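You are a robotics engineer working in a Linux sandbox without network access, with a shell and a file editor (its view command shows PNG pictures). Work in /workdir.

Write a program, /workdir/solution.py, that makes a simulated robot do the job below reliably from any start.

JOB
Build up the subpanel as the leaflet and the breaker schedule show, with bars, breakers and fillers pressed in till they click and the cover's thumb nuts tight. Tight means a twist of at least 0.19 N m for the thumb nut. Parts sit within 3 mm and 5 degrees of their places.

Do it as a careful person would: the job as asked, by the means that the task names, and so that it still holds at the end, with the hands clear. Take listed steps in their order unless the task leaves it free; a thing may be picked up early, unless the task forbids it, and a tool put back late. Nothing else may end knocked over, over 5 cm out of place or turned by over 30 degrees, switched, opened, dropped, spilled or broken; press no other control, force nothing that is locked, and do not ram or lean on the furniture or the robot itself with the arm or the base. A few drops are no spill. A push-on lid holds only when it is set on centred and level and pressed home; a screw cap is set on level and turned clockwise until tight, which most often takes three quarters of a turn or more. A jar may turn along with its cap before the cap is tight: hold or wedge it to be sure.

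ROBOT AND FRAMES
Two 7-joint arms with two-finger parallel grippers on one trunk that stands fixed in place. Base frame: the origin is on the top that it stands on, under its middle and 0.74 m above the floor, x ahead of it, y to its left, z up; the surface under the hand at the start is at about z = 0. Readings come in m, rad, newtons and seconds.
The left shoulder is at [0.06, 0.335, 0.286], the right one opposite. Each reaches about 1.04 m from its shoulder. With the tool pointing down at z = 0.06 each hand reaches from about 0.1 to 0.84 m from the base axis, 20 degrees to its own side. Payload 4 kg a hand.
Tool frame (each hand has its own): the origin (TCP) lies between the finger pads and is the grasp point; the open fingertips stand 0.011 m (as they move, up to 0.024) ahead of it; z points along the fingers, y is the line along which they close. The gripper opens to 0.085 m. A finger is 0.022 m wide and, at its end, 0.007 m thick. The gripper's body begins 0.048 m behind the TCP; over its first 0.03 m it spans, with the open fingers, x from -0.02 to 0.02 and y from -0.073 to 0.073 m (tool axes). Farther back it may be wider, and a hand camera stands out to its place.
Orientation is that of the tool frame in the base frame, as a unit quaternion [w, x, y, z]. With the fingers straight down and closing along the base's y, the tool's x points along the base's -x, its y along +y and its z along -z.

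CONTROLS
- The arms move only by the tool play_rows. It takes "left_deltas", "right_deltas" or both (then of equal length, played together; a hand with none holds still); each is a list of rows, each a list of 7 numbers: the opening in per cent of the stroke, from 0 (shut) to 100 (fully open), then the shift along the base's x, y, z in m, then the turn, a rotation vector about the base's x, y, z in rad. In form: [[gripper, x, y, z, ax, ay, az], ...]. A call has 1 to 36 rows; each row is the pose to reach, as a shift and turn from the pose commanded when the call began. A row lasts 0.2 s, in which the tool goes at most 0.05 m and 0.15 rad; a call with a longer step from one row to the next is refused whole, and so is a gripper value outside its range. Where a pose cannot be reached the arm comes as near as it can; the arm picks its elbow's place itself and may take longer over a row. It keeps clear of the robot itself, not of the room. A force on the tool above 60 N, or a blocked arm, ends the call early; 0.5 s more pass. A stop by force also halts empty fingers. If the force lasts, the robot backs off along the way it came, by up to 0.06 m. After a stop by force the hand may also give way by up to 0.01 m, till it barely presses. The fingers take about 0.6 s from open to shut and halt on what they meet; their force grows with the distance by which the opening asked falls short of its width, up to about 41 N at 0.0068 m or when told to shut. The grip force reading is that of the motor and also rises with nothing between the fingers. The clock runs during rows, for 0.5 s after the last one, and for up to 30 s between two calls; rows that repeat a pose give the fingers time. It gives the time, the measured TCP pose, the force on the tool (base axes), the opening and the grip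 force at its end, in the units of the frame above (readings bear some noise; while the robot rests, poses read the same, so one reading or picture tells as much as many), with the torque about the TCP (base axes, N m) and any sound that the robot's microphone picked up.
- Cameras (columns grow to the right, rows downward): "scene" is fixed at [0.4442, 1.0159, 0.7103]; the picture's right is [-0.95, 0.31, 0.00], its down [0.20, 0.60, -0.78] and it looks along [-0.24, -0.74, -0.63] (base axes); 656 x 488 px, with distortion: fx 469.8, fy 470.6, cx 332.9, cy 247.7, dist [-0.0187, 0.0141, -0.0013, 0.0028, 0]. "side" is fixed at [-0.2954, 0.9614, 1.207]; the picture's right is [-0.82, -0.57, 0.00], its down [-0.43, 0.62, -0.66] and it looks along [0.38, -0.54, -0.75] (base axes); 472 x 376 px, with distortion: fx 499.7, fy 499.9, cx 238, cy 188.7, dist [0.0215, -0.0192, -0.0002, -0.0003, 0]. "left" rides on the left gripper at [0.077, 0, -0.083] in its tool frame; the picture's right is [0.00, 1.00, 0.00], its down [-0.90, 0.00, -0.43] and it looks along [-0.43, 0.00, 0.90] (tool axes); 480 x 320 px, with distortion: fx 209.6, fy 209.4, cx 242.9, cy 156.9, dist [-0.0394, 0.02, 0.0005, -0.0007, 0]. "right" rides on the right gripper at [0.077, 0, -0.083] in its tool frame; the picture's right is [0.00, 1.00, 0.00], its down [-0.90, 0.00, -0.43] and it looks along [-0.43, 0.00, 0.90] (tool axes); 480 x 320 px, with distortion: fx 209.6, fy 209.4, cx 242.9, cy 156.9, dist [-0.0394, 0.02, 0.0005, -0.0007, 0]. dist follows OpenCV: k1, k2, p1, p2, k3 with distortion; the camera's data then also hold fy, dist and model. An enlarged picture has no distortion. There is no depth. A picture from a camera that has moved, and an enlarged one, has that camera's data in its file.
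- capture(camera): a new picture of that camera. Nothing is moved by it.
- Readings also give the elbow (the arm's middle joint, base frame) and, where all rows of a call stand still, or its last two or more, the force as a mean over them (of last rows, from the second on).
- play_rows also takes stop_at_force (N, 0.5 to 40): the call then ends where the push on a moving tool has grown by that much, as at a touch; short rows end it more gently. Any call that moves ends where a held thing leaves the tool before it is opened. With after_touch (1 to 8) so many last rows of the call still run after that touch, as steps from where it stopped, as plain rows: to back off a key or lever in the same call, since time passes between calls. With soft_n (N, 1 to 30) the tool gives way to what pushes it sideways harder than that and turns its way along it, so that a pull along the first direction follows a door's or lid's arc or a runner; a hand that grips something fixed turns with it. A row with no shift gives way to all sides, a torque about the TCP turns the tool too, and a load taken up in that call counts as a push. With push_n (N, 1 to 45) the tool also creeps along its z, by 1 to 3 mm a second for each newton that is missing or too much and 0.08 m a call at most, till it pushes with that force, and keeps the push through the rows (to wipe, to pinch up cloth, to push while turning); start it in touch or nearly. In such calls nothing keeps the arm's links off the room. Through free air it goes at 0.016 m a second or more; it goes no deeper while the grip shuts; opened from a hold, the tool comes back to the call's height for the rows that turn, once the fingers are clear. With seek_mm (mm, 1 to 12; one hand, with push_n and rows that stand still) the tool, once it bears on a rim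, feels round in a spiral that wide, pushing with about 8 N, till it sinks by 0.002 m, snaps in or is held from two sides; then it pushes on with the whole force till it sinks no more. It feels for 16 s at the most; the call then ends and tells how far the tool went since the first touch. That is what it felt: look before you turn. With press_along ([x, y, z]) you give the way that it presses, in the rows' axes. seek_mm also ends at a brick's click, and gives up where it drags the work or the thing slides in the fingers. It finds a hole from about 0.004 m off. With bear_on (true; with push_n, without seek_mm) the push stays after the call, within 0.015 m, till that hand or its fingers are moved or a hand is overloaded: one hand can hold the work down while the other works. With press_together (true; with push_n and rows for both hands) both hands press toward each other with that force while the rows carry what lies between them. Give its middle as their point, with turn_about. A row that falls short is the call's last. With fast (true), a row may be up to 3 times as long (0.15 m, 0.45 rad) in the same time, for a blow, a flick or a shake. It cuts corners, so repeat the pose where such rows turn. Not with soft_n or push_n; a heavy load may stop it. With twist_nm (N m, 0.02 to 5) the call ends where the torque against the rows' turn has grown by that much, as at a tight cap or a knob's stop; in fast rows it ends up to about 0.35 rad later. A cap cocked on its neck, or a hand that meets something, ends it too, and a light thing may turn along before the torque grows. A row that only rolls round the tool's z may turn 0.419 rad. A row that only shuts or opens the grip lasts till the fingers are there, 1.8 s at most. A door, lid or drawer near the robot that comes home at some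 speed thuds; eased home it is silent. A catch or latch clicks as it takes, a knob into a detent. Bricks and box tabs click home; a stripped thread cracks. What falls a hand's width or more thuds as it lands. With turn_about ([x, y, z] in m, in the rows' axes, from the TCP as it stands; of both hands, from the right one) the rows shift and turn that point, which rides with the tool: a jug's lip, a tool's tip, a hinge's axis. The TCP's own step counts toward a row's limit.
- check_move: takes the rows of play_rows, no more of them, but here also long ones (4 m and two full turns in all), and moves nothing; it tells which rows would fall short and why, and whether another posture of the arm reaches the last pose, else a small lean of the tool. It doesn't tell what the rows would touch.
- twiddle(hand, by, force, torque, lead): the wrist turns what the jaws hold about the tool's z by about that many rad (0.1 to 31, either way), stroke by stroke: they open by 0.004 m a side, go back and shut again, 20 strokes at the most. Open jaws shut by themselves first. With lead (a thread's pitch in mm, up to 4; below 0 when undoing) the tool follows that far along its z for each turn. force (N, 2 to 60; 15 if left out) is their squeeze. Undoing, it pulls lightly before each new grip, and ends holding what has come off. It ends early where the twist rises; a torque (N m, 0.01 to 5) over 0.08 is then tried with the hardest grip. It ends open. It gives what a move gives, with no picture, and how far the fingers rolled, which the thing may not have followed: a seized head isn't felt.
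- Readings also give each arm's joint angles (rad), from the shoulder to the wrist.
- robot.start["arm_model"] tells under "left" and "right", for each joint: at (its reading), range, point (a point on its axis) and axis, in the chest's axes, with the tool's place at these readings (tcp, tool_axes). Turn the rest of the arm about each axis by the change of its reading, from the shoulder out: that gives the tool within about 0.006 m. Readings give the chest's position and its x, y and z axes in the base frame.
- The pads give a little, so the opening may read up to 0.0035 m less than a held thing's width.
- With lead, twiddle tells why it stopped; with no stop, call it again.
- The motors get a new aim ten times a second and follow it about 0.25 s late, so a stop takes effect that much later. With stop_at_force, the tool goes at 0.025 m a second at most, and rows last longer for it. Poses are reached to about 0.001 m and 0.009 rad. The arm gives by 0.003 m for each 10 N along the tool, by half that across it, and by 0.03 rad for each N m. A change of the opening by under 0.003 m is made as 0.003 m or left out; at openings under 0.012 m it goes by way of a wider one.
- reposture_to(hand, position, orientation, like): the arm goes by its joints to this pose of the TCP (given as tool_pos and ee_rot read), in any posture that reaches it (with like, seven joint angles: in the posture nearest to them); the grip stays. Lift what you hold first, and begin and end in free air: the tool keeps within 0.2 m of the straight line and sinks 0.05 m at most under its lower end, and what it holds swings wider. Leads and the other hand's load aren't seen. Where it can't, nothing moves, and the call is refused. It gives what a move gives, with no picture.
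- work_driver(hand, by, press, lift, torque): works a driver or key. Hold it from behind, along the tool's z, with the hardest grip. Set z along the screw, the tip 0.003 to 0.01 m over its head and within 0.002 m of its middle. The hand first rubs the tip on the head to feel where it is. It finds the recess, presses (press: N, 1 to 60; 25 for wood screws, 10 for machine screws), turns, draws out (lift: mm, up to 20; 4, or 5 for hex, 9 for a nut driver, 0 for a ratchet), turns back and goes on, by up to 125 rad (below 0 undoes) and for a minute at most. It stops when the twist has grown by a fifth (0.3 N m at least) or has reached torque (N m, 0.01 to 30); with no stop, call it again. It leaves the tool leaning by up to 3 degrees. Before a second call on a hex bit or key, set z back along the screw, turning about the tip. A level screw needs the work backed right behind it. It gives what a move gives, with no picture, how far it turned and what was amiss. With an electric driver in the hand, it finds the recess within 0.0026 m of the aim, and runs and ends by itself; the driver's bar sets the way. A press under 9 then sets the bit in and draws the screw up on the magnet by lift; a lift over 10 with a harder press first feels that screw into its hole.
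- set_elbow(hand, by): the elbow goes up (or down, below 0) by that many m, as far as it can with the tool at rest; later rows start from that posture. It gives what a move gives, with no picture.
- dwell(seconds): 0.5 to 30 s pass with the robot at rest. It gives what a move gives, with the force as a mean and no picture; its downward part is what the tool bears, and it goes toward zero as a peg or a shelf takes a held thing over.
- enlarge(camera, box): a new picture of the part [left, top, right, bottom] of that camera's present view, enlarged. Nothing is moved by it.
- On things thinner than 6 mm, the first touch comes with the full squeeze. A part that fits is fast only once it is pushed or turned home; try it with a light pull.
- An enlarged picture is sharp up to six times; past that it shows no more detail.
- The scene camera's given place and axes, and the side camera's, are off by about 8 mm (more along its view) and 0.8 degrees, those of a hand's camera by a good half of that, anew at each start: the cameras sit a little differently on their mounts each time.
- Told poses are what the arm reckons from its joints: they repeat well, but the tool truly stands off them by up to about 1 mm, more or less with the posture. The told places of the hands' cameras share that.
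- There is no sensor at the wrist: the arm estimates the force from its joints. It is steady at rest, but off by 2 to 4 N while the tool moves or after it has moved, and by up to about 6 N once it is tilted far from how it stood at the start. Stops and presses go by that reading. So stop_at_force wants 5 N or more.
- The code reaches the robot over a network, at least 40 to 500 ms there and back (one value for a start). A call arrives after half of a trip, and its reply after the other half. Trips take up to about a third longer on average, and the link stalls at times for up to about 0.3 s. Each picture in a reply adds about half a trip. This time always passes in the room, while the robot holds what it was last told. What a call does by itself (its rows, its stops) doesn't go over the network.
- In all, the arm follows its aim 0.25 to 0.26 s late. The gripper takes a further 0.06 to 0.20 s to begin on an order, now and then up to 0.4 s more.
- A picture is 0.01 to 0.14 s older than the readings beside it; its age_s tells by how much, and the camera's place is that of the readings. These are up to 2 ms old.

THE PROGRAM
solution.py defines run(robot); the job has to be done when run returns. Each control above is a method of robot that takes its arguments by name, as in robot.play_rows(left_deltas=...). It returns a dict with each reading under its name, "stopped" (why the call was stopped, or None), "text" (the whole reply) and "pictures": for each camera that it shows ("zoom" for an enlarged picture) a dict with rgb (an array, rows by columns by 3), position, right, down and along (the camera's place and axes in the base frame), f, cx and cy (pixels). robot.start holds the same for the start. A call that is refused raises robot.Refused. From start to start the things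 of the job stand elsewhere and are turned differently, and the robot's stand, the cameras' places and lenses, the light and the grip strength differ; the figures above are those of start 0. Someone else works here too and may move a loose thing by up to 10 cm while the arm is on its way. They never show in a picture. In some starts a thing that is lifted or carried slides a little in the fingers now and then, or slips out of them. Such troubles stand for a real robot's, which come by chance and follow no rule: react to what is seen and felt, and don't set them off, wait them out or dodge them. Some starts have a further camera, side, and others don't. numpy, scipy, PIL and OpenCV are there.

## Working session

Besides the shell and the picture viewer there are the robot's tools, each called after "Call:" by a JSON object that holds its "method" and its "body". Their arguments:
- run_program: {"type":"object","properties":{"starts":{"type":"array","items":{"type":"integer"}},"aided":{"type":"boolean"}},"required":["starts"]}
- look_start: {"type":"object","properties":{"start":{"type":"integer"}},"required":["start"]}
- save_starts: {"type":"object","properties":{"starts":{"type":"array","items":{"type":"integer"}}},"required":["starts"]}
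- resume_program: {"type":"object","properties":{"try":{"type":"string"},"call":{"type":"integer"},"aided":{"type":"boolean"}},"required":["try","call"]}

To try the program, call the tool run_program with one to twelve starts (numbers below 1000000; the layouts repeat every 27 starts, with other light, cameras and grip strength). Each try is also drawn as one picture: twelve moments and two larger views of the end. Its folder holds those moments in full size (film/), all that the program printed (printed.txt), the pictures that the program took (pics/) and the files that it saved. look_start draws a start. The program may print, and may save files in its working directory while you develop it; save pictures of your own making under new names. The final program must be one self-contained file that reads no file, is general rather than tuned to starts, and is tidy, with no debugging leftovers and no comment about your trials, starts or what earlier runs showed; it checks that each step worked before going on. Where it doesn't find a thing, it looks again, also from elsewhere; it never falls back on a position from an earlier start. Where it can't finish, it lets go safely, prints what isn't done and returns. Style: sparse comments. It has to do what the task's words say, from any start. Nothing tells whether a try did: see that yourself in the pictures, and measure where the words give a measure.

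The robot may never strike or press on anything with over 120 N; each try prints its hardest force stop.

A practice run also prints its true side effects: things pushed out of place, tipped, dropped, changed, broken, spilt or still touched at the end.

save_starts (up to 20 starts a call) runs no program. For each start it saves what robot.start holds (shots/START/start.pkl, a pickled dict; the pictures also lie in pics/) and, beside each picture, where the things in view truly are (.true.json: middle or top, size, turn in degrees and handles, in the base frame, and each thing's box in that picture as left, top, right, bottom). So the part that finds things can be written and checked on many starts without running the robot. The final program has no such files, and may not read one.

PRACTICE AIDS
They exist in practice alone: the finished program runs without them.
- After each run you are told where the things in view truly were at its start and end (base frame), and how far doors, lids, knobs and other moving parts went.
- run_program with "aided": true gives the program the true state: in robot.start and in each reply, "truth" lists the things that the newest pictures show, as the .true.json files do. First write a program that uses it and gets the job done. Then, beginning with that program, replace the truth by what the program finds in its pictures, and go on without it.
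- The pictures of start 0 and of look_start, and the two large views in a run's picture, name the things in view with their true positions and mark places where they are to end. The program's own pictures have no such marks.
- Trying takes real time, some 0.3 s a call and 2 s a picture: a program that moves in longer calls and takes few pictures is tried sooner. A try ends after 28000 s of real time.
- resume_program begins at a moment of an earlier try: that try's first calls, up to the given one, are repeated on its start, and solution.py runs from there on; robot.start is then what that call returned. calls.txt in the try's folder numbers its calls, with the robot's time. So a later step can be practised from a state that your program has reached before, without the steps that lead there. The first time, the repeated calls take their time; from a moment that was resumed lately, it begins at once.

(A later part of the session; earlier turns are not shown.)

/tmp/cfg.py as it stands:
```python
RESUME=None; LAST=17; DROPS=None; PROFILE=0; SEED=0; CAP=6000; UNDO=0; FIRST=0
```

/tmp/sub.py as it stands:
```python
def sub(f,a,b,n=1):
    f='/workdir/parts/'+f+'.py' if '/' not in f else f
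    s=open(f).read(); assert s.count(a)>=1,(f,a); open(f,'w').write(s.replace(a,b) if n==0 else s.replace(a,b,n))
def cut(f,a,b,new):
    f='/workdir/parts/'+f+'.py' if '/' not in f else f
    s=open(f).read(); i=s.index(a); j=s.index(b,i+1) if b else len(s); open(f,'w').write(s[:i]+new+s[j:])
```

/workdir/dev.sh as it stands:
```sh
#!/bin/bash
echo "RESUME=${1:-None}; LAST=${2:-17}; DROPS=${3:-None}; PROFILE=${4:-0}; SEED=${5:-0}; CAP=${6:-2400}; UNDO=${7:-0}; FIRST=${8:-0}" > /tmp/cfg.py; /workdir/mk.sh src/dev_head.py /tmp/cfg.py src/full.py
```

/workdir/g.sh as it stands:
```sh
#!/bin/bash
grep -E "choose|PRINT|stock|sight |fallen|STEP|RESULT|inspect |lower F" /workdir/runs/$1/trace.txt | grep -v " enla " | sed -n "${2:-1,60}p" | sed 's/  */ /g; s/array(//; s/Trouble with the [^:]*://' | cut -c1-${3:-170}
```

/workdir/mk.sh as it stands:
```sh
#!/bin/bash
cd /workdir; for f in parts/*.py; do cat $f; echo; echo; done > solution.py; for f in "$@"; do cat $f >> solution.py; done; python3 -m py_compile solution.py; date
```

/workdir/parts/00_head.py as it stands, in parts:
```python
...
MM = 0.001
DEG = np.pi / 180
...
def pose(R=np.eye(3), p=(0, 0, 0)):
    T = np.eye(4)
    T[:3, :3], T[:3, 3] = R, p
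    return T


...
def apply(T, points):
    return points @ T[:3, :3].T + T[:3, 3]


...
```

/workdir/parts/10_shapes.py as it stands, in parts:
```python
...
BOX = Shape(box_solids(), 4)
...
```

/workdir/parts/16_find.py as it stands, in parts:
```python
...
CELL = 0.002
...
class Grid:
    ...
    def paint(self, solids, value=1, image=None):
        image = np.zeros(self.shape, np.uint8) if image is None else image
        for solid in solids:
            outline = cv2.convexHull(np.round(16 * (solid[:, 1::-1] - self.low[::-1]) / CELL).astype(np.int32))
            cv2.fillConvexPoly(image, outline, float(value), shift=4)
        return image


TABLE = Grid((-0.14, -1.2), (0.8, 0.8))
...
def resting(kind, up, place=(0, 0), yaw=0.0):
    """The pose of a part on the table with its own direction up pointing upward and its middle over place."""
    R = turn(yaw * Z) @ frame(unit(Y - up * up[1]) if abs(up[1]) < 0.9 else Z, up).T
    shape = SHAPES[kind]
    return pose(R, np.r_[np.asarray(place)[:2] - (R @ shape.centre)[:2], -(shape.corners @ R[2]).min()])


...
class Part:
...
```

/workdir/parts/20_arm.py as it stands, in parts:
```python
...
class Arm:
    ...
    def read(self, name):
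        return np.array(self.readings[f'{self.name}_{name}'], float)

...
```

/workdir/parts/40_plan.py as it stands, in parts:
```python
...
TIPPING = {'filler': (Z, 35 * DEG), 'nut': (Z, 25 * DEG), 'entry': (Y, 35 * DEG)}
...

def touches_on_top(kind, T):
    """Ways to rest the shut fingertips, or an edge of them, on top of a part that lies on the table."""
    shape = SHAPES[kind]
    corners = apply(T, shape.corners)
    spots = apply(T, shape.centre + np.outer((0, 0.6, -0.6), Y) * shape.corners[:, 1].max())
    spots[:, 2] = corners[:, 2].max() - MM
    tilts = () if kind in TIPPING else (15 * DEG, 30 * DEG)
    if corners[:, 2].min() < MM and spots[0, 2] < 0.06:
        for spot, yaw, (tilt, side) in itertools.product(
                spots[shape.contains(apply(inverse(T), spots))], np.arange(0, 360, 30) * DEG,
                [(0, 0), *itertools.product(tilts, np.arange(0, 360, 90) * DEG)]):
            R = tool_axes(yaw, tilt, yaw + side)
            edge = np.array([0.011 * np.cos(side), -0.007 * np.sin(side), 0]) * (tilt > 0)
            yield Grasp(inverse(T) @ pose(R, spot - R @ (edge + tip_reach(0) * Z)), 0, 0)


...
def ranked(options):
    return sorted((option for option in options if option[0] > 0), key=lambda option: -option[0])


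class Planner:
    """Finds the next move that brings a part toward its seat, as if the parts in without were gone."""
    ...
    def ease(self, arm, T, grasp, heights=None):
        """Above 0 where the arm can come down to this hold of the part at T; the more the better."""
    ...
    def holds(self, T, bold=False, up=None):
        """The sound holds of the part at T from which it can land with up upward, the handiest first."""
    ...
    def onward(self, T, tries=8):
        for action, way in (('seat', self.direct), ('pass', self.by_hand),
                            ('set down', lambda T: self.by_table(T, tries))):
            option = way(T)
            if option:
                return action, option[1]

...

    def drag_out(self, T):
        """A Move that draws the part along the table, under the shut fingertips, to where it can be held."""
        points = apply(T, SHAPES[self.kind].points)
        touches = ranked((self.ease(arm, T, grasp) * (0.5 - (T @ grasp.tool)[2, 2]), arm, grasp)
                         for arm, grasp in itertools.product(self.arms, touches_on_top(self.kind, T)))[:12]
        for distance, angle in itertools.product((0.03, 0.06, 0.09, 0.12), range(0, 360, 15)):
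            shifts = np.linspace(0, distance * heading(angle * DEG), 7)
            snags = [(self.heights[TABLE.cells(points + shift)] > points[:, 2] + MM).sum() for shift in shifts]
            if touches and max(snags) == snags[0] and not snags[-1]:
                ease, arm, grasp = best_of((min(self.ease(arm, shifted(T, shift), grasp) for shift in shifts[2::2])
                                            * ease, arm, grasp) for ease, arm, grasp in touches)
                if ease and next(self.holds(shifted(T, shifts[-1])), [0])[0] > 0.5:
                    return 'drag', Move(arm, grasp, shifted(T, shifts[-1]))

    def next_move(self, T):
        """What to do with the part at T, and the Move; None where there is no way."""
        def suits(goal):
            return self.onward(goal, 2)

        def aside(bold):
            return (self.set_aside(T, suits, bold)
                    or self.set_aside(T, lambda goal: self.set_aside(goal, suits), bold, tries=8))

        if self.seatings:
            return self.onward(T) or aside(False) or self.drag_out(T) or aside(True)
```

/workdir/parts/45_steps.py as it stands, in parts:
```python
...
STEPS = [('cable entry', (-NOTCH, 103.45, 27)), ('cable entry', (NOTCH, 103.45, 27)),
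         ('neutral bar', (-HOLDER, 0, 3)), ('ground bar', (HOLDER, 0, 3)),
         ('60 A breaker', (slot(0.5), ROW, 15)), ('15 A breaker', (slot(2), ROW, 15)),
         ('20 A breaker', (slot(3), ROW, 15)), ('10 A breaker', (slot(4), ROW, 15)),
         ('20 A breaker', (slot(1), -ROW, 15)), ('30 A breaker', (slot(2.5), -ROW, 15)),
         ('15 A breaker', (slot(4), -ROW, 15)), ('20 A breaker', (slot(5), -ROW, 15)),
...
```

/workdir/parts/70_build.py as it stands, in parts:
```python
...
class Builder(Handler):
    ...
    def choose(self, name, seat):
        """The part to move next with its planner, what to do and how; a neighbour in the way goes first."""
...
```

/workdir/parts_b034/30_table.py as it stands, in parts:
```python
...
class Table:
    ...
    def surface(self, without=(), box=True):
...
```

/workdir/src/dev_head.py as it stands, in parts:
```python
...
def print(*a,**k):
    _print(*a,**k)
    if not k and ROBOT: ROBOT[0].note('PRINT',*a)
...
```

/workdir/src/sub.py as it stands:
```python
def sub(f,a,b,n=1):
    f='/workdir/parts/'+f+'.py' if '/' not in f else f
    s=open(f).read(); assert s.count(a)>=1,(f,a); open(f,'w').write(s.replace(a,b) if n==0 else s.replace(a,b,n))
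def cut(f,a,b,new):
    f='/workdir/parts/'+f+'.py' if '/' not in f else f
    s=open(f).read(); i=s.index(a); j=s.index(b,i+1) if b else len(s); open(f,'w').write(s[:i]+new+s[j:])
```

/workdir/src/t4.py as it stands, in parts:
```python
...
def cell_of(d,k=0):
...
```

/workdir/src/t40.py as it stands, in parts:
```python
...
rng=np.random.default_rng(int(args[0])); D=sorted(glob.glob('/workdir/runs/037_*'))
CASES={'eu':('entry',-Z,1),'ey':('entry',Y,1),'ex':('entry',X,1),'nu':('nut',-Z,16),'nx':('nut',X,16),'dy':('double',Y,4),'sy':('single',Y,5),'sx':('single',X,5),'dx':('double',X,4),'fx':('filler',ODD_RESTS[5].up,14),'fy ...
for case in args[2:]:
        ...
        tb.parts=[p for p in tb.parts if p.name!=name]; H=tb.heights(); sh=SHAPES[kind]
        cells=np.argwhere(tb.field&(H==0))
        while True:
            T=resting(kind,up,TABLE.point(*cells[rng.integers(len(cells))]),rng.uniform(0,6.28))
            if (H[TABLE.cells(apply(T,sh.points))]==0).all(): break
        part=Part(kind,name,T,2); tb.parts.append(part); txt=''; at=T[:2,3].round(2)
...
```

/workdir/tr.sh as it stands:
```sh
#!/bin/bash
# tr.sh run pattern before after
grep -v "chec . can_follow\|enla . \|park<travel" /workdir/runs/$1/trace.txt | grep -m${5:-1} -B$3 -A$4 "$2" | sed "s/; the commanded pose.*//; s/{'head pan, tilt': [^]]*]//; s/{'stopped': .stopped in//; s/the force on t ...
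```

```bash
cd /workdir; cat parts/70_build.py parts/20_arm.py
```

```text
# ---------------------------------------------------------------- building up

TIGHT, THREAD = 0.36, 1.0
# How far above its seat a part that has found its way in may come to rest.
REST_GAPS = {'single': 0.0035, 'double': 0.0035, 'bar': 0.0042, 'filler': 0.0043, 'entry': 0.003, 'cover': 0.0018,
             'nut': 0.0085}


class Builder(Handler):
    """Seating the parts, step by step."""

    def look_at_box(self, arm):
        blockers = [(arm.load.part.shape, arm.tool @ arm.load.pose)] if arm.load else []
        view = arm.picture((40, 0, 440, 267))
        found = refit(self.table.built, arm.box, view, BOX_SEEN, BOX_LOST, 0.012, blockers=blockers)
        arm.box = found.pose
        return found

    def clicks(self):
        """The latches heard to catch since the last part was done, less those heard to let go."""
        return self.sounds['snap'] - self.sounds['pop']

    def press(self, arm, force, **options):
        self.move(arm, [arm.tool], rest=8, push_n=force, press_along=[0, 0, -1], **options)

    def press_home(self, arm, clicks):
        """Presses until so many clicks are counted."""
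        for force in (35, 45):
            if self.clicks() < clicks:
                self.press(arm, force)

    def lower(self, arm, goal, seek):
        """Lines the held part up over its seat, lowers it and presses it home; tells whether it went in."""
        kind = arm.load.part.kind
        height = max(HOVER - goal[2, 3], 0.045)
        self.reach(arm, arm.box @ goal @ inverse(arm.load.pose), height)
        self.look_at_load(arm)
        if kind != 'cover':
            self.look_at_box(arm)
        tool = self.target = arm.box @ goal @ inverse(arm.load.pose)
        aside = arm.box[:3, 0] * MM * (1 if kind in BREAKERS else np.sign(goal[0, 3]) * (kind == 'filler'))
        self.move(arm, [shifted(tool, height * Z + aside)], 0.02, rest=1)
        clicks, snaps, level = self.clicks(), self.sounds['snap'], tool[2, 3] + REST_GAPS[kind]
        if self.feel(arm, [shifted(tool, 0.009 * Z + aside), shifted(tool, 0.007 * Z)]):
            self.feel(arm, [tool], 0.002)
        if seek and arm.tool[2, 3] > level and self.clicks() <= clicks:
            self.press(arm, 10, seek_mm=4)
        inside = arm.tool[2, 3] < level
        if kind in PRESSES and arm.tool[2, 3] < level + 0.002 * seek:
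            self.press_home(arm, clicks + 1)
        elif kind == 'entry' and inside:
            self.press(arm, 15)
        return self.clicks() > clicks or inside and (kind not in BREAKERS or self.sounds['snap'] > snaps)

    def tamp(self, part, seat, clicks):
        """Presses on top of a part in its seat, with empty fingers."""
        for _, (arm, grasp, goal) in ranked(Planner(self, part, seat).ways_in(PRESSES[part.kind]))[:2]:
            hold, arm.grip = inverse(self.table.box) @ goal @ grasp.tool, grasp.width
            try:
                self.reach(arm, arm.box @ hold, 0.06)
                self.look_at_box(arm)
                self.move(arm, [shifted(arm.box @ hold, height * Z) for height in (0.06, 0.03)], 0.02)
                self.feel(arm, [arm.box @ hold])
                self.press_home(arm, clicks)
                arm.set_grip(grasp.width + RELEASE)
                self.rise(arm, 0.06)
                return
            except Trouble as trouble:
                print('Trouble:', trouble)

    def secure(self, part, seat):
        """Presses on the new part, then on its neighbours if a latch has let go; tells whether all have clicked."""
        own = [(part, seat)] * (part.kind in PRESSES)
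        others = sorted(self.latched, key=lambda other: np.linalg.norm(other[1] - seat)) if self.sounds['pop'] else []
        for suspect in own + others + own:
            if self.clicks() < len(own):
                self.tamp(*suspect, len(own))
        return self.clicks() >= len(own)

    def screw_on(self, arm):
        """Turns the nut that stands on its stud till it is tight; one that does not run down is taken off again."""
        load, arm.load, start, turned = arm.load, None, arm.tool, 0
        # A leaning hand rolls askew to the nut, so it takes short strokes.
        leaning = start[2, 2] > -0.999
        for _ in range(100 if leaning else 7):
            reply = arm.call('twiddle', hand=arm.name, by=0.7 if leaning else 30, lead=THREAD, torque=TIGHT)
            turned += reply['fingers rolled']
            arm.set_grip(load.width + PLAY)
            if 'twist' in str(reply['stopped']) and 20 < turned < 60:
                return True
            if 'twist' in str(reply['stopped']) or 'hard' in str(reply['stopped']) or turned > 60:
                break
            tool = shifted(start, -turned / (2 * np.pi) * THREAD * MM * Z)
            if leaning:
                self.feel(arm, [tool @ pose(turn(-0.35 * Z))], 0.02)
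            else:
                self.rise(arm, 0.045)
                self.reach(arm, tool, 0.045)
                self.feel(arm, [tool])
        for _ in range(4):
            reply = arm.call('twiddle', hand=arm.name, by=-30, lead=-THREAD)
            if abs(arm.opening - load.width) < 0.0045:
                arm.load, arm.grip = load._replace(origin=None), 0
                break
            if reply['stopped']:
                break
        return False

    def seat(self, arm, goal):
        """Puts the held part into its seat and makes it fast; goal is that pose in the box."""
        part, built = arm.load.part, self.table.built
        for attempt in range(3):
            if self.lower(arm, goal, seek=attempt > 0) or not self.feel(arm, [shifted(arm.tool, 0.03 * Z)]):
                break
        else:
            raise Trouble(f'the {part.name} does not go into its seat')
        if part.kind == 'nut':
            fast = self.screw_on(arm)
            self.rise(arm)
        else:
            self.let_go(arm)
            self.rise(arm)
            fast = part.kind in PRESSES or self.inspect(arm, part, goal)
        self.table.built = built.joined(part.shape, goal)
        if not (fast and self.secure(part, goal)):
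            self.table.built = built
            raise Trouble(f'the {part.name} is not fast in its seat', apply(arm.box, goal[:3, 3]))
        self.latched += [(part, goal)] * (part.kind in PRESSES)
        self.needed[part.name] -= 1
        self.sounds.clear()

    def inspect(self, arm, part, goal):
        """Whether the part is seen in its seat."""
        T = arm.box @ goal
        view = arm.close_up(part.shape, T, 0.02)
        found = refit(part.shape, T, view, (0.001,) * 3 + (0.01,) * 3, (0.005,) * 3 + (0.1,) * 3, 0.008,
                      [(self.table.built, arm.box)])
        self.inspected = found
        return found.support > 0.4 and np.abs(apply(found.pose - T, part.shape.corners)).max() < 0.004

    def choose(self, name, seat):
        """The part to move next with its planner, what to do and how; a neighbour in the way goes first."""
        parts = sorted((part for part in self.table.parts if part.name == name),
                       key=lambda part: np.linalg.norm(part.centre - self.table.box[:3, 3]) - (part.pose[2, 2] > 0.97)
                       - 2 * (part.score < SURE))
        for part in parts:
            planner = Planner(self, part, seat)
            way = planner.next_move(part.pose)
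            if way:
                return part, planner, *way
        for part in parts:
            jam = part.centre if Planner(self, part, seat).seatings else apply(self.table.box, seat[:3, 3])
            others = sorted((other for other in self.table.parts if other is not part and other.kind != 'cover'
                             and np.linalg.norm(other.centre - jam) < 0.25),
                            key=lambda other: np.linalg.norm(other.centre - jam))[:5]
            if others and Planner(self, part, seat, others).next_move(part.pose):
                count = next(k for k in range(1, 6) if Planner(self, part, seat, others[:k]).next_move(part.pose))
                for other in others[:count][::-1]:
                    planner = Planner(self, other)
                    way = planner.set_aside(other.pose, lambda T: np.linalg.norm(T[:3, 3] - jam) > 0.25)
                    if way:
                        return other, planner, *way
        if not parts:
            raise Trouble(f'no {name} is seen')
        self.table.forget(parts[0])
        raise Trouble(f'there is no way to take the {name}', parts[0].centre)

    def bring(self, name, seat):
        """Moves a part of that name until it is fast in the seat."""
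        for _ in range(9):
            part, planner, action, move = self.choose(name, seat)
            if action == 'drag':
                self.drag(move.arm, part, move.grasp, move.goal)
                continue
            if action == 'seat' and part.kind == 'cover':
                self.backdrops.pop('cover', None)
                self.reach(move.arm, move.goal @ move.grasp.tool, 0.045)
                self.look_at_box(move.arm)
            self.pick(move.arm, part, move.grasp)
            if action == 'pass':
                _, meeting, grasp = planner.meeting(move.arm, move.grasp)
                self.hand_over(move.arm, meeting, grasp)
                action, move = planner.after_pass(self.other(move.arm), grasp)
            if action == 'seat':
                self.seat(move.arm, inverse(self.table.box) @ move.goal)
                return
            self.set_down(move.arm, move.goal)
        raise Trouble(f'the {name} does not get nearer to its seat')

    def free_hands(self):
        for arm, _ in itertools.product(self.arms, range(3)):
            try:
                if arm.load:
                    self.put_down(arm)
            except (Trouble, arm.robot.Refused) as trouble:
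                print('Trouble:', trouble)

    def find_again(self, name, place, attempt):
        """Looks around place, in the box, on the cover, at what is new on the table, and last over all of it."""
        searches = [lambda: self.search_on('box'), lambda: self.search_on('cover'),
                    lambda: self.take_stock(self.survey(attempt + 2)), self.search_oddities]
        if place is not None:
            self.look_around(place)
            searches[2:2] = self.search_oddities, lambda: self.search(self.arm_for(place), place * (1, 1, 0), 0.1)
        for search in searches:
            if self.missing()[name]:
                search()

    def install(self, name, place):
        """One step of the leaflet, tried again after each trouble unless the same one keeps coming."""
        seat, troubles, look_at = pose(p=np.array(place) * MM), Counter(), None
        self.remember('box', BOX, self.table.box)
        while troubles.total() < 20 and max(troubles.values(), default=0) < 7:
            try:
                self.find_again(name, look_at, troubles.total())
                self.bring(name, seat)
                return True
            except Trouble as trouble:
                print(f'Trouble with the {name}:', trouble)
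                troubles[str(trouble)] += 1
                look_at = trouble.place
                self.free_hands()
        return False


def run(robot):
    builder, open_steps = Builder(robot), list(STEPS)
    try:
        builder.get_bearings()
        while open_steps and builder.install(*open_steps[0]):
            open_steps.pop(0)
    except (Trouble, robot.Refused) as trouble:
        print('Trouble:', trouble)
    builder.free_hands()
    for arm in builder.arms * 2:
        try:
            builder.park(arm)
        except (Trouble, robot.Refused) as trouble:
            print('Trouble:', trouble)
    print('Not done: ' + ', '.join(name for name, _ in open_steps) if open_steps else 'The subpanel is built up.')
# ---------------------------------------------------------------- arms

STROKE = 0.085
CAMERA_MOUNT = pose(frame(np.array([-0.9027, 0, -0.4303]), np.array([-0.4303, 0, 0.9027])),
                    (0.0769, 0, -0.0828))
WIDE = (90, 0, 390, 200)
AIM = CAMERA_MOUNT[:3, :3] @ unit(np.array([0, -0.27, 1]))
JOINT_LOW = np.array([-2.1, -0.9, -1, 0.4, -3, -0.9, -2.9])
JOINT_HIGH = np.array([2.1, 1.6, 1, 2.55, 3, 1.98, 2.9])
INWARD_SWING = 1.72


def tool_axes(yaw, tilt=0.0, toward=0.0):
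    """Fingers down with the camera on the side yaw, then leant by tilt with the wrist toward that heading."""
    return turn(tilt * heading(toward + np.pi / 2)) @ frame(heading(yaw - np.pi / 2), -Z)


def viewpoint(target, R, distance):
    return pose(R, target - R @ (CAMERA_MOUNT[:3, 3] + distance * AIM))


class Arm:
    """One arm with its gripper and camera. It is planned for with the elbow straight up."""

    def __init__(self, robot, name, readings, sounds):
        self.robot, self.name, self.readings, self.sounds = robot, name, readings, sounds
        model = robot.start['arm_model'][name]
        chest = pose(np.array(robot.start['chest axes']).T, robot.start['chest position'])
        joints = apply(chest, np.array(model['point']))
        tcp = apply(chest, np.array(model['tcp']))
        self.shoulder = np.r_[joints[0, :2], joints[1, 2]]
        self.lengths = np.linalg.norm(np.diff([joints[1], joints[3], joints[5], tcp], axis=0), axis=1).tolist()
        self.side = np.sign(self.shoulder[1])
        sense = np.sign(model['axis'][0][2])
        self.senses = np.array([sense, 1, -sense, 1, -sense, 1, -sense])
        lens = robot.start['pictures'][name]
        self.focal, self.middle = lens['f'], np.array([lens['cx'], lens['cy']])
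        self.camera_error, self.wood, self.box = np.eye(4), None, None
        self.grip, self.parked, self.load = STROKE, False, None

    def read(self, name):
        return np.array(self.readings[f'{self.name}_{name}'], float)

    @property
    def tool(self):
        w, x, y, z = self.read('ee_rot')
        return pose(Rotation.from_quat([x, y, z, w]).as_matrix(), self.read('tool_pos'))

    @property
    def opening(self):
        return float(self.read('grip_width'))

    @property
    def joints(self):
        return self.read('joint angles') * self.senses

    def bend(self, p, z):
        """The first six joints for a TCP at p pointing along z, and the tool's axes with the wrist untwisted."""
        upper, fore, hand = self.lengths
        dx, dy, dz = (p - hand * z - self.shoulder).tolist()
        cosine = (dx * dx + dy * dy + dz * dz - upper ** 2 - fore ** 2) / (2 * upper * fore)
        elbow = math.acos(min(1, max(-1, cosine)))
        swing = math.atan2(dy, dx)
        lift = (math.atan2(math.hypot(dx, dy), dz)
                - math.atan2(fore * math.sin(elbow), upper + fore * math.cos(elbow)))
        forearm = turn((0, 0, swing)) @ turn((0, lift + elbow, 0))
        u = (z @ forearm).tolist()
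        roll, pitch = math.atan2(u[1], u[0]), math.acos(min(1, max(-1, u[2])))
        if abs(roll) > 1.9:
            roll, pitch = wrap(roll + np.pi), -pitch
        link = forearm @ turn((-pitch * math.sin(roll), pitch * math.cos(roll), 0)) * (-1, -1, 1)
        return [swing, lift, 0, elbow, roll, pitch], link

    def posture(self, T):
        angles, link = self.bend(T[:3, 3], T[:3, 2])
        x = T[:3, 0] @ link
        return np.array(angles + [wrap(math.atan2(x[1], x[0]) - angles[4])])

    def slack(self, T):
        """The least distance of a joint from its working range's end; below 0 is out of reach."""
        angles = self.posture(T)
        x, y, _ = T[:3, 3] - self.lengths[2] * T[:3, 2]
        from_other_arm = math.hypot(x - self.shoulder[0], y + self.shoulder[1])
        return min(*(angles - JOINT_LOW).tolist(), *((JOINT_HIGH - angles) * (1, 1, 1, 3, 1, 1, 1)).tolist(),
                   2 * (INWARD_SWING + self.side * angles[0]), 4 * (from_other_arm - 0.1))

    def arc(self, stops):
        """Poses through the stops that swing about the shoulder and keep the last joint in range."""
        wrists = np.array([T[:3, 3] - self.lengths[2] * T[:3, 2] - self.shoulder for T in stops])
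        swings, radii = np.arctan2(wrists[:, 1], wrists[:, 0]), np.hypot(wrists[:, 0], wrists[:, 1])
        nodes = np.c_[swings, radii, [T[2, 3] for T in stops], [T[:3, 2] for T in stops]]
        ahead = max(wrists[:, 0].max(), 0.3)
        first, last = (self.posture(T)[[4, 6]].sum() for T in (stops[0], stops[-1]))
        twist = self.joints[[4, 6]].sum()
        first = twist + wrap(first - twist)
        lengths = np.linalg.norm(np.diff(nodes, axis=0) * (0.5, 1, 1, 0.4, 0.4, 0.4), axis=1) + 1e-4
        marks = np.r_[0, np.cumsum(lengths)] / lengths.sum()
        path = []
        for t in np.linspace(0, 1, int(max(lengths.sum() / 0.025, abs(last - first) / 0.2)) + 2)[1:]:
            swing, radius, height, *z = (np.interp(t, marks, column) for column in nodes.T)
            z = unit(np.array(z))
            p = self.shoulder + min(radius, ahead / max(np.cos(swing), 0.01)) * heading(swing) + self.lengths[2] * z
            p[2] = height
            path.append(pose(self.bend(p, z)[1] @ turn((first + t * (last - first)) * Z), p))
        return path

    def call(self, control, **options):
        reply = getattr(self.robot, control)(**options)
        self.readings.update((key, value) for key, value in reply.items() if key.startswith(('left_', 'right_')))
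        self.sounds.update((reply.get('heard') or '').replace(',', ' ').split())
        return reply

    def rows(self, poses):
        tool, last, rows = self.tool, np.zeros(3), []
        for T in poses:
            step = step_between(tool, T)
            if np.linalg.norm(step[3:] - last) > np.pi:
                step[3:] -= 2 * np.pi * unit(step[3:])
            last = step[3:]
            rows.append([100 * self.grip / STROKE, *map(float, step)])
        return rows

    def spaced(self, path, pace):
        """The way from the present pose through path, cut into steps that fit a row."""
        limits = np.array([pace, min(0.14, pace * 4)])
        nodes = [self.tool] + list(path)
        steps = [step_between(A, B) for A, B in zip(nodes, nodes[1:])]
        costs = [max(1e-6, (np.linalg.norm(step.reshape(2, 3), axis=1) / limits).max()) for step in steps]
        marks = np.r_[0, np.cumsum(costs)]
        poses = []
        for mark in np.linspace(0, marks[-1], int(marks[-1]) + 2)[1:]:
            k = min(np.searchsorted(marks, mark) - 1, len(steps) - 1)
            poses.append(nudged(nodes[k], steps[k] * (mark - marks[k]) / costs[k], nodes[k][:3, 3]))
        return poses

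    def can_follow(self, path):
        poses = self.spaced(path, 0.045)
        poses = poses[::-1][::len(poses) // 36 + 1][::-1]
        try:
            reply = self.robot.check_move(**{f'{self.name}_deltas': self.rows(poses)})
        except self.robot.Refused:
            return False
        return 'fall short' not in reply['text']

    def follow(self, path, pace=0.04, rest=0, **options):
        """Plays the path, and gives the last reply; a stop ends it early."""
        self.parked = False
        poses = self.spaced(path, pace)
        poses += poses[-1:] * rest
        for first in range(0, len(poses), 36):
            reply = self.call('play_rows', **{f'{self.name}_deltas': self.rows(poses[first:first + 36])}, **options)
            if reply['stopped']:
                break
        return reply

    def set_grip(self, opening):
        self.grip = min(STROKE, max(0.0, opening))
        return self.call('play_rows', **{f'{self.name}_deltas': [[100 * self.grip / STROKE] + [0.0] * 6] * 2})

    def is_at(self, T, within=0.004):
        step = step_between(self.tool, T)
        return np.linalg.norm(step[:3]) < within and np.linalg.norm(step[3:]) < 8 * within

    def is_twisted(self):
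        return (np.abs(wrap(self.joints - self.posture(self.tool))) > (1, 1, 1, 1, 2.2, 1.2, 4)).any()

    def reposture(self, T):
        x, y, z, w = Rotation.from_matrix(T[:3, :3]).as_quat()
        try:
            self.call('reposture_to', hand=self.name, position=T[:3, 3].tolist(), orientation=[w, x, y, z],
                      like=(self.posture(T) * self.senses).tolist())
        except self.robot.Refused:
            pass

    def picture(self, box=WIDE):
        zoom = self.robot.enlarge(camera=self.name, box=[int(round(v)) for v in box])['pictures']['zoom']
        return View(zoom, self)

    def close_up(self, shape, T, margin):
        local = apply(inverse(self.tool @ CAMERA_MOUNT @ self.camera_error) @ T, shape.corners)
        uv = self.middle + self.focal * local[:, :2] / np.maximum(local[:, 2:], 0.02)
        uv = np.clip(uv, 0, (480, 320))
        size = np.ptp(uv, axis=0) + 2 * margin * self.focal / max(0.05, local[:, 2].mean())
        half = np.clip(max(size[0], 1.5 * size[1]), 96, 480) * np.array([1 / 2, 1 / 3])
        middle = np.clip((uv.min(0) + uv.max(0)) / 2, half, (480, 320) - half)
        return self.picture(np.r_[middle - half, middle + half])
```

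```bash
cd /workdir; cat > src/t42.py <<'EOF'
import sys; args=sys.argv[1:]; sys.argv=sys.argv[:1]
exec(open('/workdir/src/t4.py').read().split('def dry')[0])
c=cell_of('/workdir/runs/038_start211',1); tb=c.table
print(tb.box.round(3))
for p in tb.parts: print(p.name,p.pose[:3,3].round(3),p.pose[2,:3].round(1))
seat=pose(p=np.array(STEPS[1][1])*MM)
tb.parts=[p for p in tb.parts if p.kind!='entry']
for yaw in (-153,):
  for up in (Y,-Y):
    for d in (0,):
        T=resting('entry',up,(0.188,-0.441),yaw*DEG); part=Part('entry','cable entry',T,2)
        print(T.round(3), part.centre)
        P=Planner(c,part,seat); t=time.time()
        print(len(P.seatings),len(list(P.holds(T))),len(list(P.holds(T,True))),len(list(touches_on_top('entry',T))),P.drag_out(T), time.time()-t)
EOF
./mk.sh; OMP_NUM_THREADS=1 timeout 570 python3 src/t42.py; ./tr.sh 038_start211 "no way" 12 3 | head -80
```

```text
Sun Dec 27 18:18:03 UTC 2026
[[-0.    1.   -0.    0.32]
 [-1.   -0.   -0.   -0.38]
 [-0.    0.    1.   -0.  ]
 [ 0.    0.    0.    1.  ]]
cover [ 0.4 -0.1  0. ] [ 0. -0.  1.]
10 A breaker [ 0.1  -0.72  0.01] [ 1. -0. -0.]
60 A breaker [ 0.51 -0.67  0.03] [1. 0. 0.]
filler [ 0.17 -0.77 -0.  ] [ 0. -0.  1.]
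neutral bar [ 0.15 -0.2   0.01] [1. 0. 0.]
filler [ 0.36 -0.84 -0.  ] [0. 0. 1.]
thumb nut [ 0.11 -0.61 -0.  ] [ 0. -0.  1.]
20 A breaker [ 0.52 -0.3   0.01] [ 1.  0. -0.]
20 A breaker [ 0.54 -0.52  0.01] [ 1.  0. -0.]
ground bar [ 0.13 -0.33  0.01] [ 1.  0. -0.]
15 A breaker [ 0.43 -0.87  0.01] [1. 0. 0.]
20 A breaker [ 0.24 -0.62  0.01] [ 1. -0.  0.]
30 A breaker [ 0.39 -0.64  0.03] [ 1. -0.  0.]
15 A breaker [ 0.36 -0.76  0.01] [ 1. -0. -0.]
thumb nut [ 0.09 -0.44 -0.  ] [0. 0. 1.]
cable entry [ 0.2  -0.45  0.01] [-0.  1. -0.]
[[ 0.89  0.    0.45  0.18]
 [ 0.45  0.   -0.89 -0.43]
 [ 0.    1.    0.    0.01]
 [ 0.    0.    0.    1.  ]] [ 0.19 -0.44  0.01]
6 0 0 36 None 1.2086830139160156
[[-0.89  0.    0.45  0.18]
 [-0.45  0.   -0.89 -0.43]
 [ 0.   -1.    0.    0.01]
 [ 0.    0.    0.    1.  ]] [ 0.19 -0.44  0.01]
6 0 0 36 None 0.6940538883209229
279 748s play r lower<seat<bring p[ 423.8 -329.7 138.1] F[-1. -0. -0.] w13.3 
280 752s play r feel<lower<seat p[ 423.8 -330.2 71.3] F[-1. 1. 0.] w13.3 
281 753s play r feel<lower<seat p[ 424.3 -330.4 64.8] F[-1. 0. 1.] w13.3 
282 756s play r press<lower<seat p[ 424.5 -330.6 64.7] F[-2. 0. 14.] w13.3 
 lower True gap 0.4
283 757s play r set_grip<let_go<seat p[ 424.3 -330.6 64.7] F[-1. -0. -2.] w18.9 
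284 759s play r rise<seat<bring p[ 423.4 -330.9 158.9] F[ 0. 0. -0.] w18.9 
 inspect True cable entry [ 0.5 -0.4 0.2 -0. 0.1 0.2] support 0.79 | seat true-est [ 1. -0.8 1.6] z0.044 tilt 0 yaw 90.0
 STATE 1 at call 285
 STEP 1 cable entry
286 767s play r travel<view_from<look p[ 313.4 -412.5 305.3] F[ 1. 1. -1.] w18.9 
287 769s play r set_grip<view_from<look p[ 313.6 -412.3 305. ] F[ 1. 0. -1.] w85.1 
 choose there is no way to take the cable entry
 PRINT Trouble with the cable entry: there is no way to take the cable entry
289 779s play r travel<view_from<look p[ 278.7 -437.8 317.5] F[ 0. -0. -0.] w85.1 
291 784s play r travel<view_from<look p[ 279.1 -440.9 317.6] F[-1. -0. -0.] w85.1 
```

```bash
cd /workdir; cp -r parts parts_b038; cat > /tmp/e.py <<'EOF'
exec(open('/workdir/src/sub.py').read())
sub('40_plan','''def touches_on_top(kind, T):''','''def touches_on_top(kind, T, leans):''')
sub('40_plan','''    tilts = () if kind in TIPPING else (15 * DEG, 30 * DEG)
''','')
sub('40_plan','''*itertools.product(tilts, np.arange(0, 360, 90) * DEG)]''','''*itertools.product(np.array(leans) * DEG, np.arange(0, 360, 90) * DEG)]''')
sub('40_plan','''def drag_out(self, T):''','''def drag_out(self, T, leans):''')
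sub('40_plan','''touches_on_top(self.kind, T)))[:12]''','''touches_on_top(self.kind, T, leans)))[:12]''')
sub('40_plan','''            return self.onward(T) or aside(False) or self.drag_out(T) or aside(True)''',
'''            tippy = self.kind in TIPPING and abs(T[2, 2]) > 0.5
            return (self.onward(T) or aside(False) or self.drag_out(T, () if tippy else (15, 30)) or aside(True)
                    or self.drag_out(T, (15, 30, 45)))''')
EOF
python3 /tmp/e.py; ./mk.sh; cat > src/t42.py <<'EOF'
import sys; args=sys.argv[1:]; sys.argv=sys.argv[:1]
exec(open('/workdir/src/t4.py').read().split('def dry')[0])
c=cell_of('/workdir/runs/038_start211',1); tb=c.table
seat=pose(p=np.array(STEPS[1][1])*MM)
part=[p for p in tb.parts if p.kind=='entry'][0]; T=part.pose; print(T.round(3),part.centre, apply(T,part.shape.corners)[:,0].max())
P=Planner(c,part,seat); t=time.time()
for leans in ((),(15,),(30,),(45,)):
    tt=ranked((P.ease(arm,T,g),arm,g) for arm,g in itertools.product(c.arms,touches_on_top('entry',T,leans)))
    print(leans,len(tt),[(round(e,2),a.name) for e,a,g in tt[:5]],P.drag_out(T,leans), time.time()-t)
try: print(c.choose('cable entry',seat))
except Trouble as e: print(e)
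EOF
OMP_NUM_THREADS=1 timeout 570 python3 src/t42.py
```

```text
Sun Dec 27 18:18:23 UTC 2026
[[-0.89 -0.   -0.45  0.2 ]
 [-0.45 -0.    0.89 -0.45]
 [-0.    1.   -0.    0.01]
 [ 0.    0.    0.    1.  ]] [ 0.19 -0.44  0.01] 0.21143867981269446
() 0 [] None 0.08465909957885742
(15,) 0 [] None 0.3319735527038574
(30,) 15 [(np.float64(0.65), 'right'), (np.float64(0.65), 'right'), (np.float64(0.65), 'right'), (np.float64(0.65), 'right'), (np.float64(0.65), 'right')] ('drag', Move(arm=<__main__.Arm object at 0x7f79ccb68a50>, grasp=Grasp(tool=array([[-0.89,  0.39, -0.22,  0.  ],
       [-0.  , -0.5 , -0.87,  0.03],
       [-0.45, -0.77,  0.45,  0.01],
       [ 0.  ,  0.  ,  0.  ,  1.  ]]), width=0, play=0, skew=array([[1., 0., 0., 0.],
       [0., 1., 0., 0.],
       [0., 0., 1., 0.],
       [0., 0., 0., 1.]])), goal=array([[-0.89, -0.  , -0.45,  0.14],
       [-0.45, -0.  ,  0.89, -0.48],
       [-0.  ,  1.  , -0.  ,  0.01],
       [ 0.  ,  0.  ,  0.  ,  1.  ]]))) 1.5182857513427734
(45,) 18 [(np.float64(0.65), 'right'), (np.float64(0.65), 'right'), (np.float64(0.65), 'right'), (np.float64(0.65), 'right'), (np.float64(0.65), 'right')] ('drag', Move(arm=<__main__.Arm object at 0x7f79ccb68a50>, grasp=Grasp(tool=array([[-0.89,  0.32, -0.32,  0.01],
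       [-0.  , -0.71, -0.71,  0.03],
       [-0.45, -0.63,  0.63,  0.01],
       [ 0.  ,  0.  ,  0.  ,  1.  ]]), width=0, play=0, skew=array([[1., 0., 0., 0.],
       [0., 1., 0., 0.],
       [0., 0., 1., 0.],
       [0., 0., 0., 1.]])), goal=array([[-0.89, -0.  , -0.45,  0.14],
       [-0.45, -0.  ,  0.89, -0.48],
       [-0.  ,  1.  , -0.  ,  0.01],
       [ 0.  ,  0.  ,  0.  ,  1.  ]]))) 2.396336317062378
(<__main__.Part object at 0x7f79ccf45c10>, <__main__.Planner object at 0x7f79b7488cd0>, 'drag', Move(arm=<__main__.Arm object at 0x7f79ccb68a50>, grasp=Grasp(tool=array([[-0.89,  0.39, -0.22,  0.  ],
       [-0.  , -0.5 , -0.87,  0.03],
       [-0.45, -0.77,  0.45,  0.01],
       [ 0.  ,  0.  ,  0.  ,  1.  ]]), width=0, play=0, skew=array([[1., 0., 0., 0.],
       [0., 1., 0., 0.],
       [0., 0., 1., 0.],
       [0., 0., 0., 1.]])), goal=array([[-0.89, -0.  , -0.45,  0.14],
       [-0.45, -0.  ,  0.89, -0.48],
       [-0.  ,  1.  , -0.  ,  0.01],
       [ 0.  ,  0.  ,  0.  ,  1.  ]])))
```

```bash
cd /workdir; python3 - <<'EOF'
s=open('src/t40.py').read()
s=s.replace("cells=np.argwhere(tb.field&(H==0))","""cells=np.argwhere(tb.field&(H==0))
        if os.environ.get('NEAR'):
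            H=tb.surface(); H=np.maximum(H,tb.clutter); bx=TABLE.paint([apply(tb.box,BOX.corners)]); dist=CELL*cv2.distanceTransform(1-bx,cv2.DIST_L2,5)
            cells=np.argwhere((H==0)&(dist<sh.radius+0.006))""")
s=s.replace("'fz':('filler',Z,14)}","'fz':('filler',Z,14),'sz':('single',Z,5),'dz':('double',Z,4)}")
open('src/t40.py','w').write(s)
EOF
nproc; for c in "ey ez" "nz nx" "fz fx" "bx sx"; do (NEAR=1 OMP_NUM_THREADS=1 timeout 560 python3 src/t40.py 1 25 $c > /tmp/mc_${c// /}.txt 2>&1 &) ; done; ./dev.sh "('/workdir/runs/038_start211/state_1.pkl',1)" 2
```

```text
2
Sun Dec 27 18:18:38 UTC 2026
```

Call:
{"method": "resume_program", "body": {"try": "038_start211", "call": 285, "aided": true}}

```text
start 211: the program ran to its end; ended at 957 s after 94 calls; force stops 0; side effects: none; picture: runs/039_start211/film.png
truly, at the start (base frame, m): cable entry middle [0.133, -0.098, 0.017], turned -48.0 degrees; cable entry middle [0.196, -0.337, 0.017], turned 81.0 degrees; subpanel cover middle [0.4, -0.1, 0.016], turned 177.0 degrees; double breaker middle [0.505, -0.702, 0.025], turned 81.0 degrees; single breaker middle [0.469, -0.871, 0.012], turned 177.0 degrees; single breaker middle [0.508, -0.53, 0.012], turned 17.0 degrees; single breaker middle [0.071, -0.719, 0.012], turned -6.0 degrees; single breaker middle [0.243, -0.589, 0.012], turned -91.0 degrees; double breaker middle [0.389, -0.604, 0.025], turned -85.0 degrees; single breaker middle [0.345, -0.726, 0.012], turned -64.0 degrees; single breaker middle [0.482, -0.31, 0.012], turned 16.0 degrees; neutral bar middle [0.145, -0.211, 0.007], turned -126.0 degrees; ground bar middle [0.145, -0.331, 0.007], turned 2.0 degrees; filler plate middle [0.171, -0.765, 0.012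], turned -116.0 degrees; thumb nut middle [0.088, -0.443, 0.008], turned -48.0 degrees; filler plate middle [0.363, -0.843, 0.012], turned -115.0 degrees
truly, at the end (base frame, m): cable entry middle [0.424, -0.33, 0.044], turned 90.0 degrees; cable entry middle [0.235, -0.702, 0.007], turned -30.0 degrees; subpanel cover middle [0.4, -0.1, 0.016], turned 177.0 degrees; double breaker middle [0.505, -0.702, 0.025], turned 81.0 degrees; single breaker middle [0.469, -0.871, 0.012], turned 177.0 degrees; single breaker middle [0.508, -0.53, 0.012], turned 17.0 degrees; single breaker middle [0.071, -0.719, 0.012], turned -6.0 degrees; single breaker middle [0.243, -0.589, 0.012], turned -91.0 degrees; double breaker middle [0.389, -0.604, 0.025], turned -85.0 degrees; single breaker middle [0.345, -0.726, 0.012], turned -64.0 degrees; single breaker middle [0.482, -0.31, 0.012], turned 16.0 degrees; neutral bar middle [0.145, -0.211, 0.007], turned -126.0 degrees; ground bar middle [0.145, -0.331, 0.007], turned 2.0 degrees; filler plate middle [0.171, -0.765, 0.012], turned -116.0 degrees; thumb nut middle [0.088, -0.443, 0.008], turned -48.0 degrees; filler plate middle [0.363, -0.843, 0.012], turned -115.0 degrees
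Trouble with the cable entry: the cable entry slipped out of the fingers
Trouble: row 20 steps farther than a row can; nothing moved
Not done: cable entry
```

```bash
cd /workdir; ./g.sh 039_start211 1,140 170; cat /tmp/mc_*.txt
```

```text
 STEP 1 cable entry
 choose ('cable entry', [ 0.19, -0.44, 0.01]), 'drag', 'right')
 sight cable entry [-0.2 -1.2 -0.6 -0. -0. -0.1] score 1.80 true-est [ 0.4 -0.5 1.3] z0.007 tilt 90 yaw -153.0
 choose ('cable entry', [ 0.14, -0.47, 0.01]), 'set down', 'right')
 sight cable entry [ 1.4 2.1 -0.2 -0. -0. -0.1] score 1.87 true-est [ 0.9 -0.7 1.5] z0.007 tilt 90 yaw -153.0
 choose ('cable entry', [ 0.24, -0.7 , 0.01]), 'set down', 'right')
 sight cable entry [ 1.1 -1.3 -0.7 0. 0. -0.2] score 1.97 true-est [-0.1 0.2 1.1] z0.007 tilt 90 yaw -120.0
 choose ('cable entry', [ 0.17, -0.67, 0.02]), 'seat', 'right')
 sight cable entry [-1. -0.1 -0.2 -0.1 0.1 -0.6] score 1.84 true-est [-0.1 0.1 0.4] z0.017 tilt 0 yaw 150.0
 PRINT  the cable entry slipped out of the fingers
 stock missing {'cable entry': 1} []
 stock missing {'cable entry': 1} []
 fallen cable entry 10s [54.46 91.25 34. ] up [-0.06 -0.39 -0.92] support 0.76 true-est [-0. -1. 1.2] z0.034 tilt 157 yaw 82.0
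 choose ('cable entry', [ 0.41, -0.43, 0.03]), 'set down', 'right')
 sight cable entry [-0.2 -0.1 0.1 -0.1 0.1 -0.2] score 0.95 true-est [ 0.2 -0.9 1. ] z0.034 tilt 157 yaw 82.0
 PRINT Trouble: row 20 steps farther than a row can; nothing moved
 PRINT Not done: cable entry
bx 92s {'FAIL@171[ 0.17 -0.21]': 1, 'p': 11, 'dsp': 1, 'dp': 7, 'sp': 5}
sx 55s {'ssa': 14, 'dssa': 4, 'sa': 5, 'dsa': 1}
ey 91s {'*sdssa': 3, 'dsa': 5, 'dssa': 8, 'ssa': 7, 'sa': 1, '~ssa': 1}
ez 57s {'sa': 8, 'da': 7, 'a': 3, 'dsa': 5, '~sa': 1, '*sda': 1}
fz 37s {'~sa': 2, 'sa': 7, 'a': 4, 'dsa': 2, 'da': 2}
fx 140s {'dssa': 11, 'ssa': 7, 'dsa': 5, 'sa': 1}
nz 264s {'dsa': 7, 'sa': 6, '~sa': 5, 'ssa': 3, 'a': 1, 'FAIL@168[ 0.2  -0.39]': 1, 'da': 2}
```

```bash
cd /workdir; tail -22 runs/039_start211/trace.txt | cut -c1-200; tail -5 runs/039_start211/calls.txt | cut -c1-400; cat src/full.py | head -120
```

```text
363 932s play r feel<pick<bring p[ 403.9 -431.5   47.1] F[-0. -1. -1.] w46.9 
364 934s play r set_grip<close<pick p[ 404.  -431.5   47.3] F[-0. -1. -1.] w38.5 
365 935s play r feel<pick<bring p[ 395.4 -426.6   50.6] F[ 2. -2.  4.] w38.5 
366 937s play r rise<pick<bring p[ 392.7 -424.8  149.2] F[ 0. -0. -1.] w38.5 
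366 play_rows REFUSED row 20 steps farther than a row can; nothing moved
    PRINT Trouble: row 20 steps farther than a row can; nothing moved
367 941s play r travel<reach<set_down p[ 239.2 -705.5  130.7] F[ 3.  2. -0.] w38.5 
368 942s play r untwist<travel<reach p[ 239.5 -705.6  239.4] F[ 2.  1. -1.] w38.5 
369 944s repo r reposture<untwist<travel p[ 239.3 -704.9  239.9] F[3. 2. 0.] w38.5 
370 945s play r untwist<travel<reach p[ 238.1 -704.7  130.8] F[ 3.  2. -0.] w38.5 
371 0s chec r can_follow<reach<set_down 
372 0s enla r close_up<look_at_load<set_down 
    load moved [ 0.7  0.7  0.4  0.1  0.2 -1.6] True true-est [ 0.1 -0.5  0.2] z0.117 tilt 97 yaw -31.0
373 947s play r set_down<put_down<free_hands p[ 240.6 -705.5  101.1] F[3. 2. 0.] w38.5 
374 950s play r feel<set_down<put_down p[ 239.6 -705.7   34.8] F[3. 3. 3.] w38.5 
375 951s play r feel<set_down<put_down p[ 239.8 -705.9   33.8] F[2. 7. 9.] w38.5 
376 953s play r set_grip<let_go<set_down p[ 239.7 -706.1   33.6] F[2. 2. 0.] w44.1 
377 955s play r rise<set_down<put_down p[ 239.9 -705.7  130.6] F[2. 2. 0.] w44.1 
378 957s play r travel<park p[ 115.7 -654.6  299.5] F[ 1.  0. -0.] w44.1 
    PRINT Not done: cable entry
    cpu 34
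    real 123 87
374 950.1 s play_rows
375 951.3 s play_rows
376 953.0 s play_rows
377 954.6 s play_rows
378 956.9 s play_rows
_run=run
def run(robot):
    global Builder, STEPS
    t=_time.time(); B=Builder; first=globals().get('FIRST',0)
    if RESUME:
        c,robot=load_state(B,robot,RESUME[0]); first=RESUME[1]; c.get_bearings=lambda: None
        c.latched=[(Part(KINDS[n],n,np.eye(4),2),pose(p=np.array(p)*MM)) for n,p in STEPS[:first] if KINDS[n] in PRESSES]
    else:
        robot=Recorder(robot); c=B(robot)
    CELLS.append(c); ROBOT.append(robot); ALL=STEPS; STEPS=STEPS[first:LAST]; Builder=lambda robot: c; install=c.install
    def step(name,place):
        k=ALL.index((name,place)); save_state(c,k); robot.note('STEP',k,name); return install(name,place)
    c.install=step
    import cProfile,pstats; prof=cProfile.Profile() if PROFILE else None
    if DROPS: inject(c,robot)
    try: prof.runcall(_run,robot) if prof else _run(robot)
    finally:
        if prof: prof.dump_stats('prof.bin')
        robot.note('cpu',round(_time.process_time()))
        robot.dump(); robot.note('real',round(_time.time()-t),round(robot.t_robot))

def inject(c,robot):
    """Dev only: lets go of the part on its way over the box, once in each of the steps in DROPS."""
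    rng=np.random.default_rng(int(abs(c.arms[0].readings['left_tool_pos'][0])*1e5)+SEED); lower=c.lower; install=c.install; todo=[]
    def step(name,place):
        k=_ALL.index((name,place)); todo[:]=[k]*list(DROPS).count(k)
        done=install(name,place); robot.note('RESULT',k,name,done); _print('RESULT',k,name,done)
        if not done:
            c.needed[name]-=1
            for p in [p for p in c.table.parts if p.fallen]: c.table.parts.remove(p); c.table.built=c.table.built.joined(p.shape,inverse(c.table.box)@p.pose)
        return True
    def drop(arm,goal,seek):
        if not todo: return lower(arm,goal,seek)
        todo.pop(); c.park(c.other(arm))
        if SEED>=100:
            T=shifted(arm.box@goal@inverse(arm.load.pose),max(HOVER-goal[2,3],0.045)*Z); c.reach(arm,T,0); name=arm.load.part.name
            top=max(HOVER-goal[2,3],0.045); h=rng.uniform(0.3,1)*top; s=h/0.05
            P=nudged(shifted(T,(h-top)*Z),np.r_[rng.normal(size=2)*0.002*s,0,rng.normal(size=2)*0.05*s,rng.normal()*0.02*s],T[:3,3]+(h-top-0.02)*Z)
            c.feel(arm,[P]); w=arm.load.width; arm.load=None; arm.set_grip(w+0.006); place=arm.tool[:3,3]; c.rise(arm,0.05)
            raise Trouble(f'the {name} DROPPED {len(todo)}',place)
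        T=shifted(arm.box@goal@inverse(arm.load.pose),max(HOVER-goal[2,3],0.045)*Z)
        poses=arm.spaced(c.route(arm,T),0.045); margin=0.1 if arm.load.part.kind=='cover' else 0.01
        ks=[k for k,P in enumerate(poses[:-1]) if c.table.in_box(P[:3,3],margin) and k>0] or [len(poses)-2]
        k=rng.choice(ks); poses=poses[:k+2]; start=arm.tool[:3,3]
        if len(poses)>36: arm.follow(poses[:-20],0.045); poses=poses[-20:]
        rows=arm.rows(poses); name=arm.load.part.name; arm.grip=min(STROKE,arm.load.width+0.02); arm.load=None
        for r in rows[-2:]: r[0]=100*arm.grip/STROKE
        arm.call('play_rows',**{arm.name+'_deltas':rows}); back=start-arm.tool[:3,3]
        raise Trouble(f'the {name} DROPPED',arm.tool[:3,3]+back*0.03/max(0.15,np.linalg.norm(back)))
    c.install=step; c.lower=drop
_ALL=list(STEPS)
if globals().get('UNDO'):
    _call=Arm.call; _once=[1]
    def _fake(s,control,**k):
        r=_call(s,control,**k)
        if control=='twiddle' and _once: _once.clear(); r=dict(r,stopped='twist (FAKE)')
        return r
    Arm.call=_fake
```

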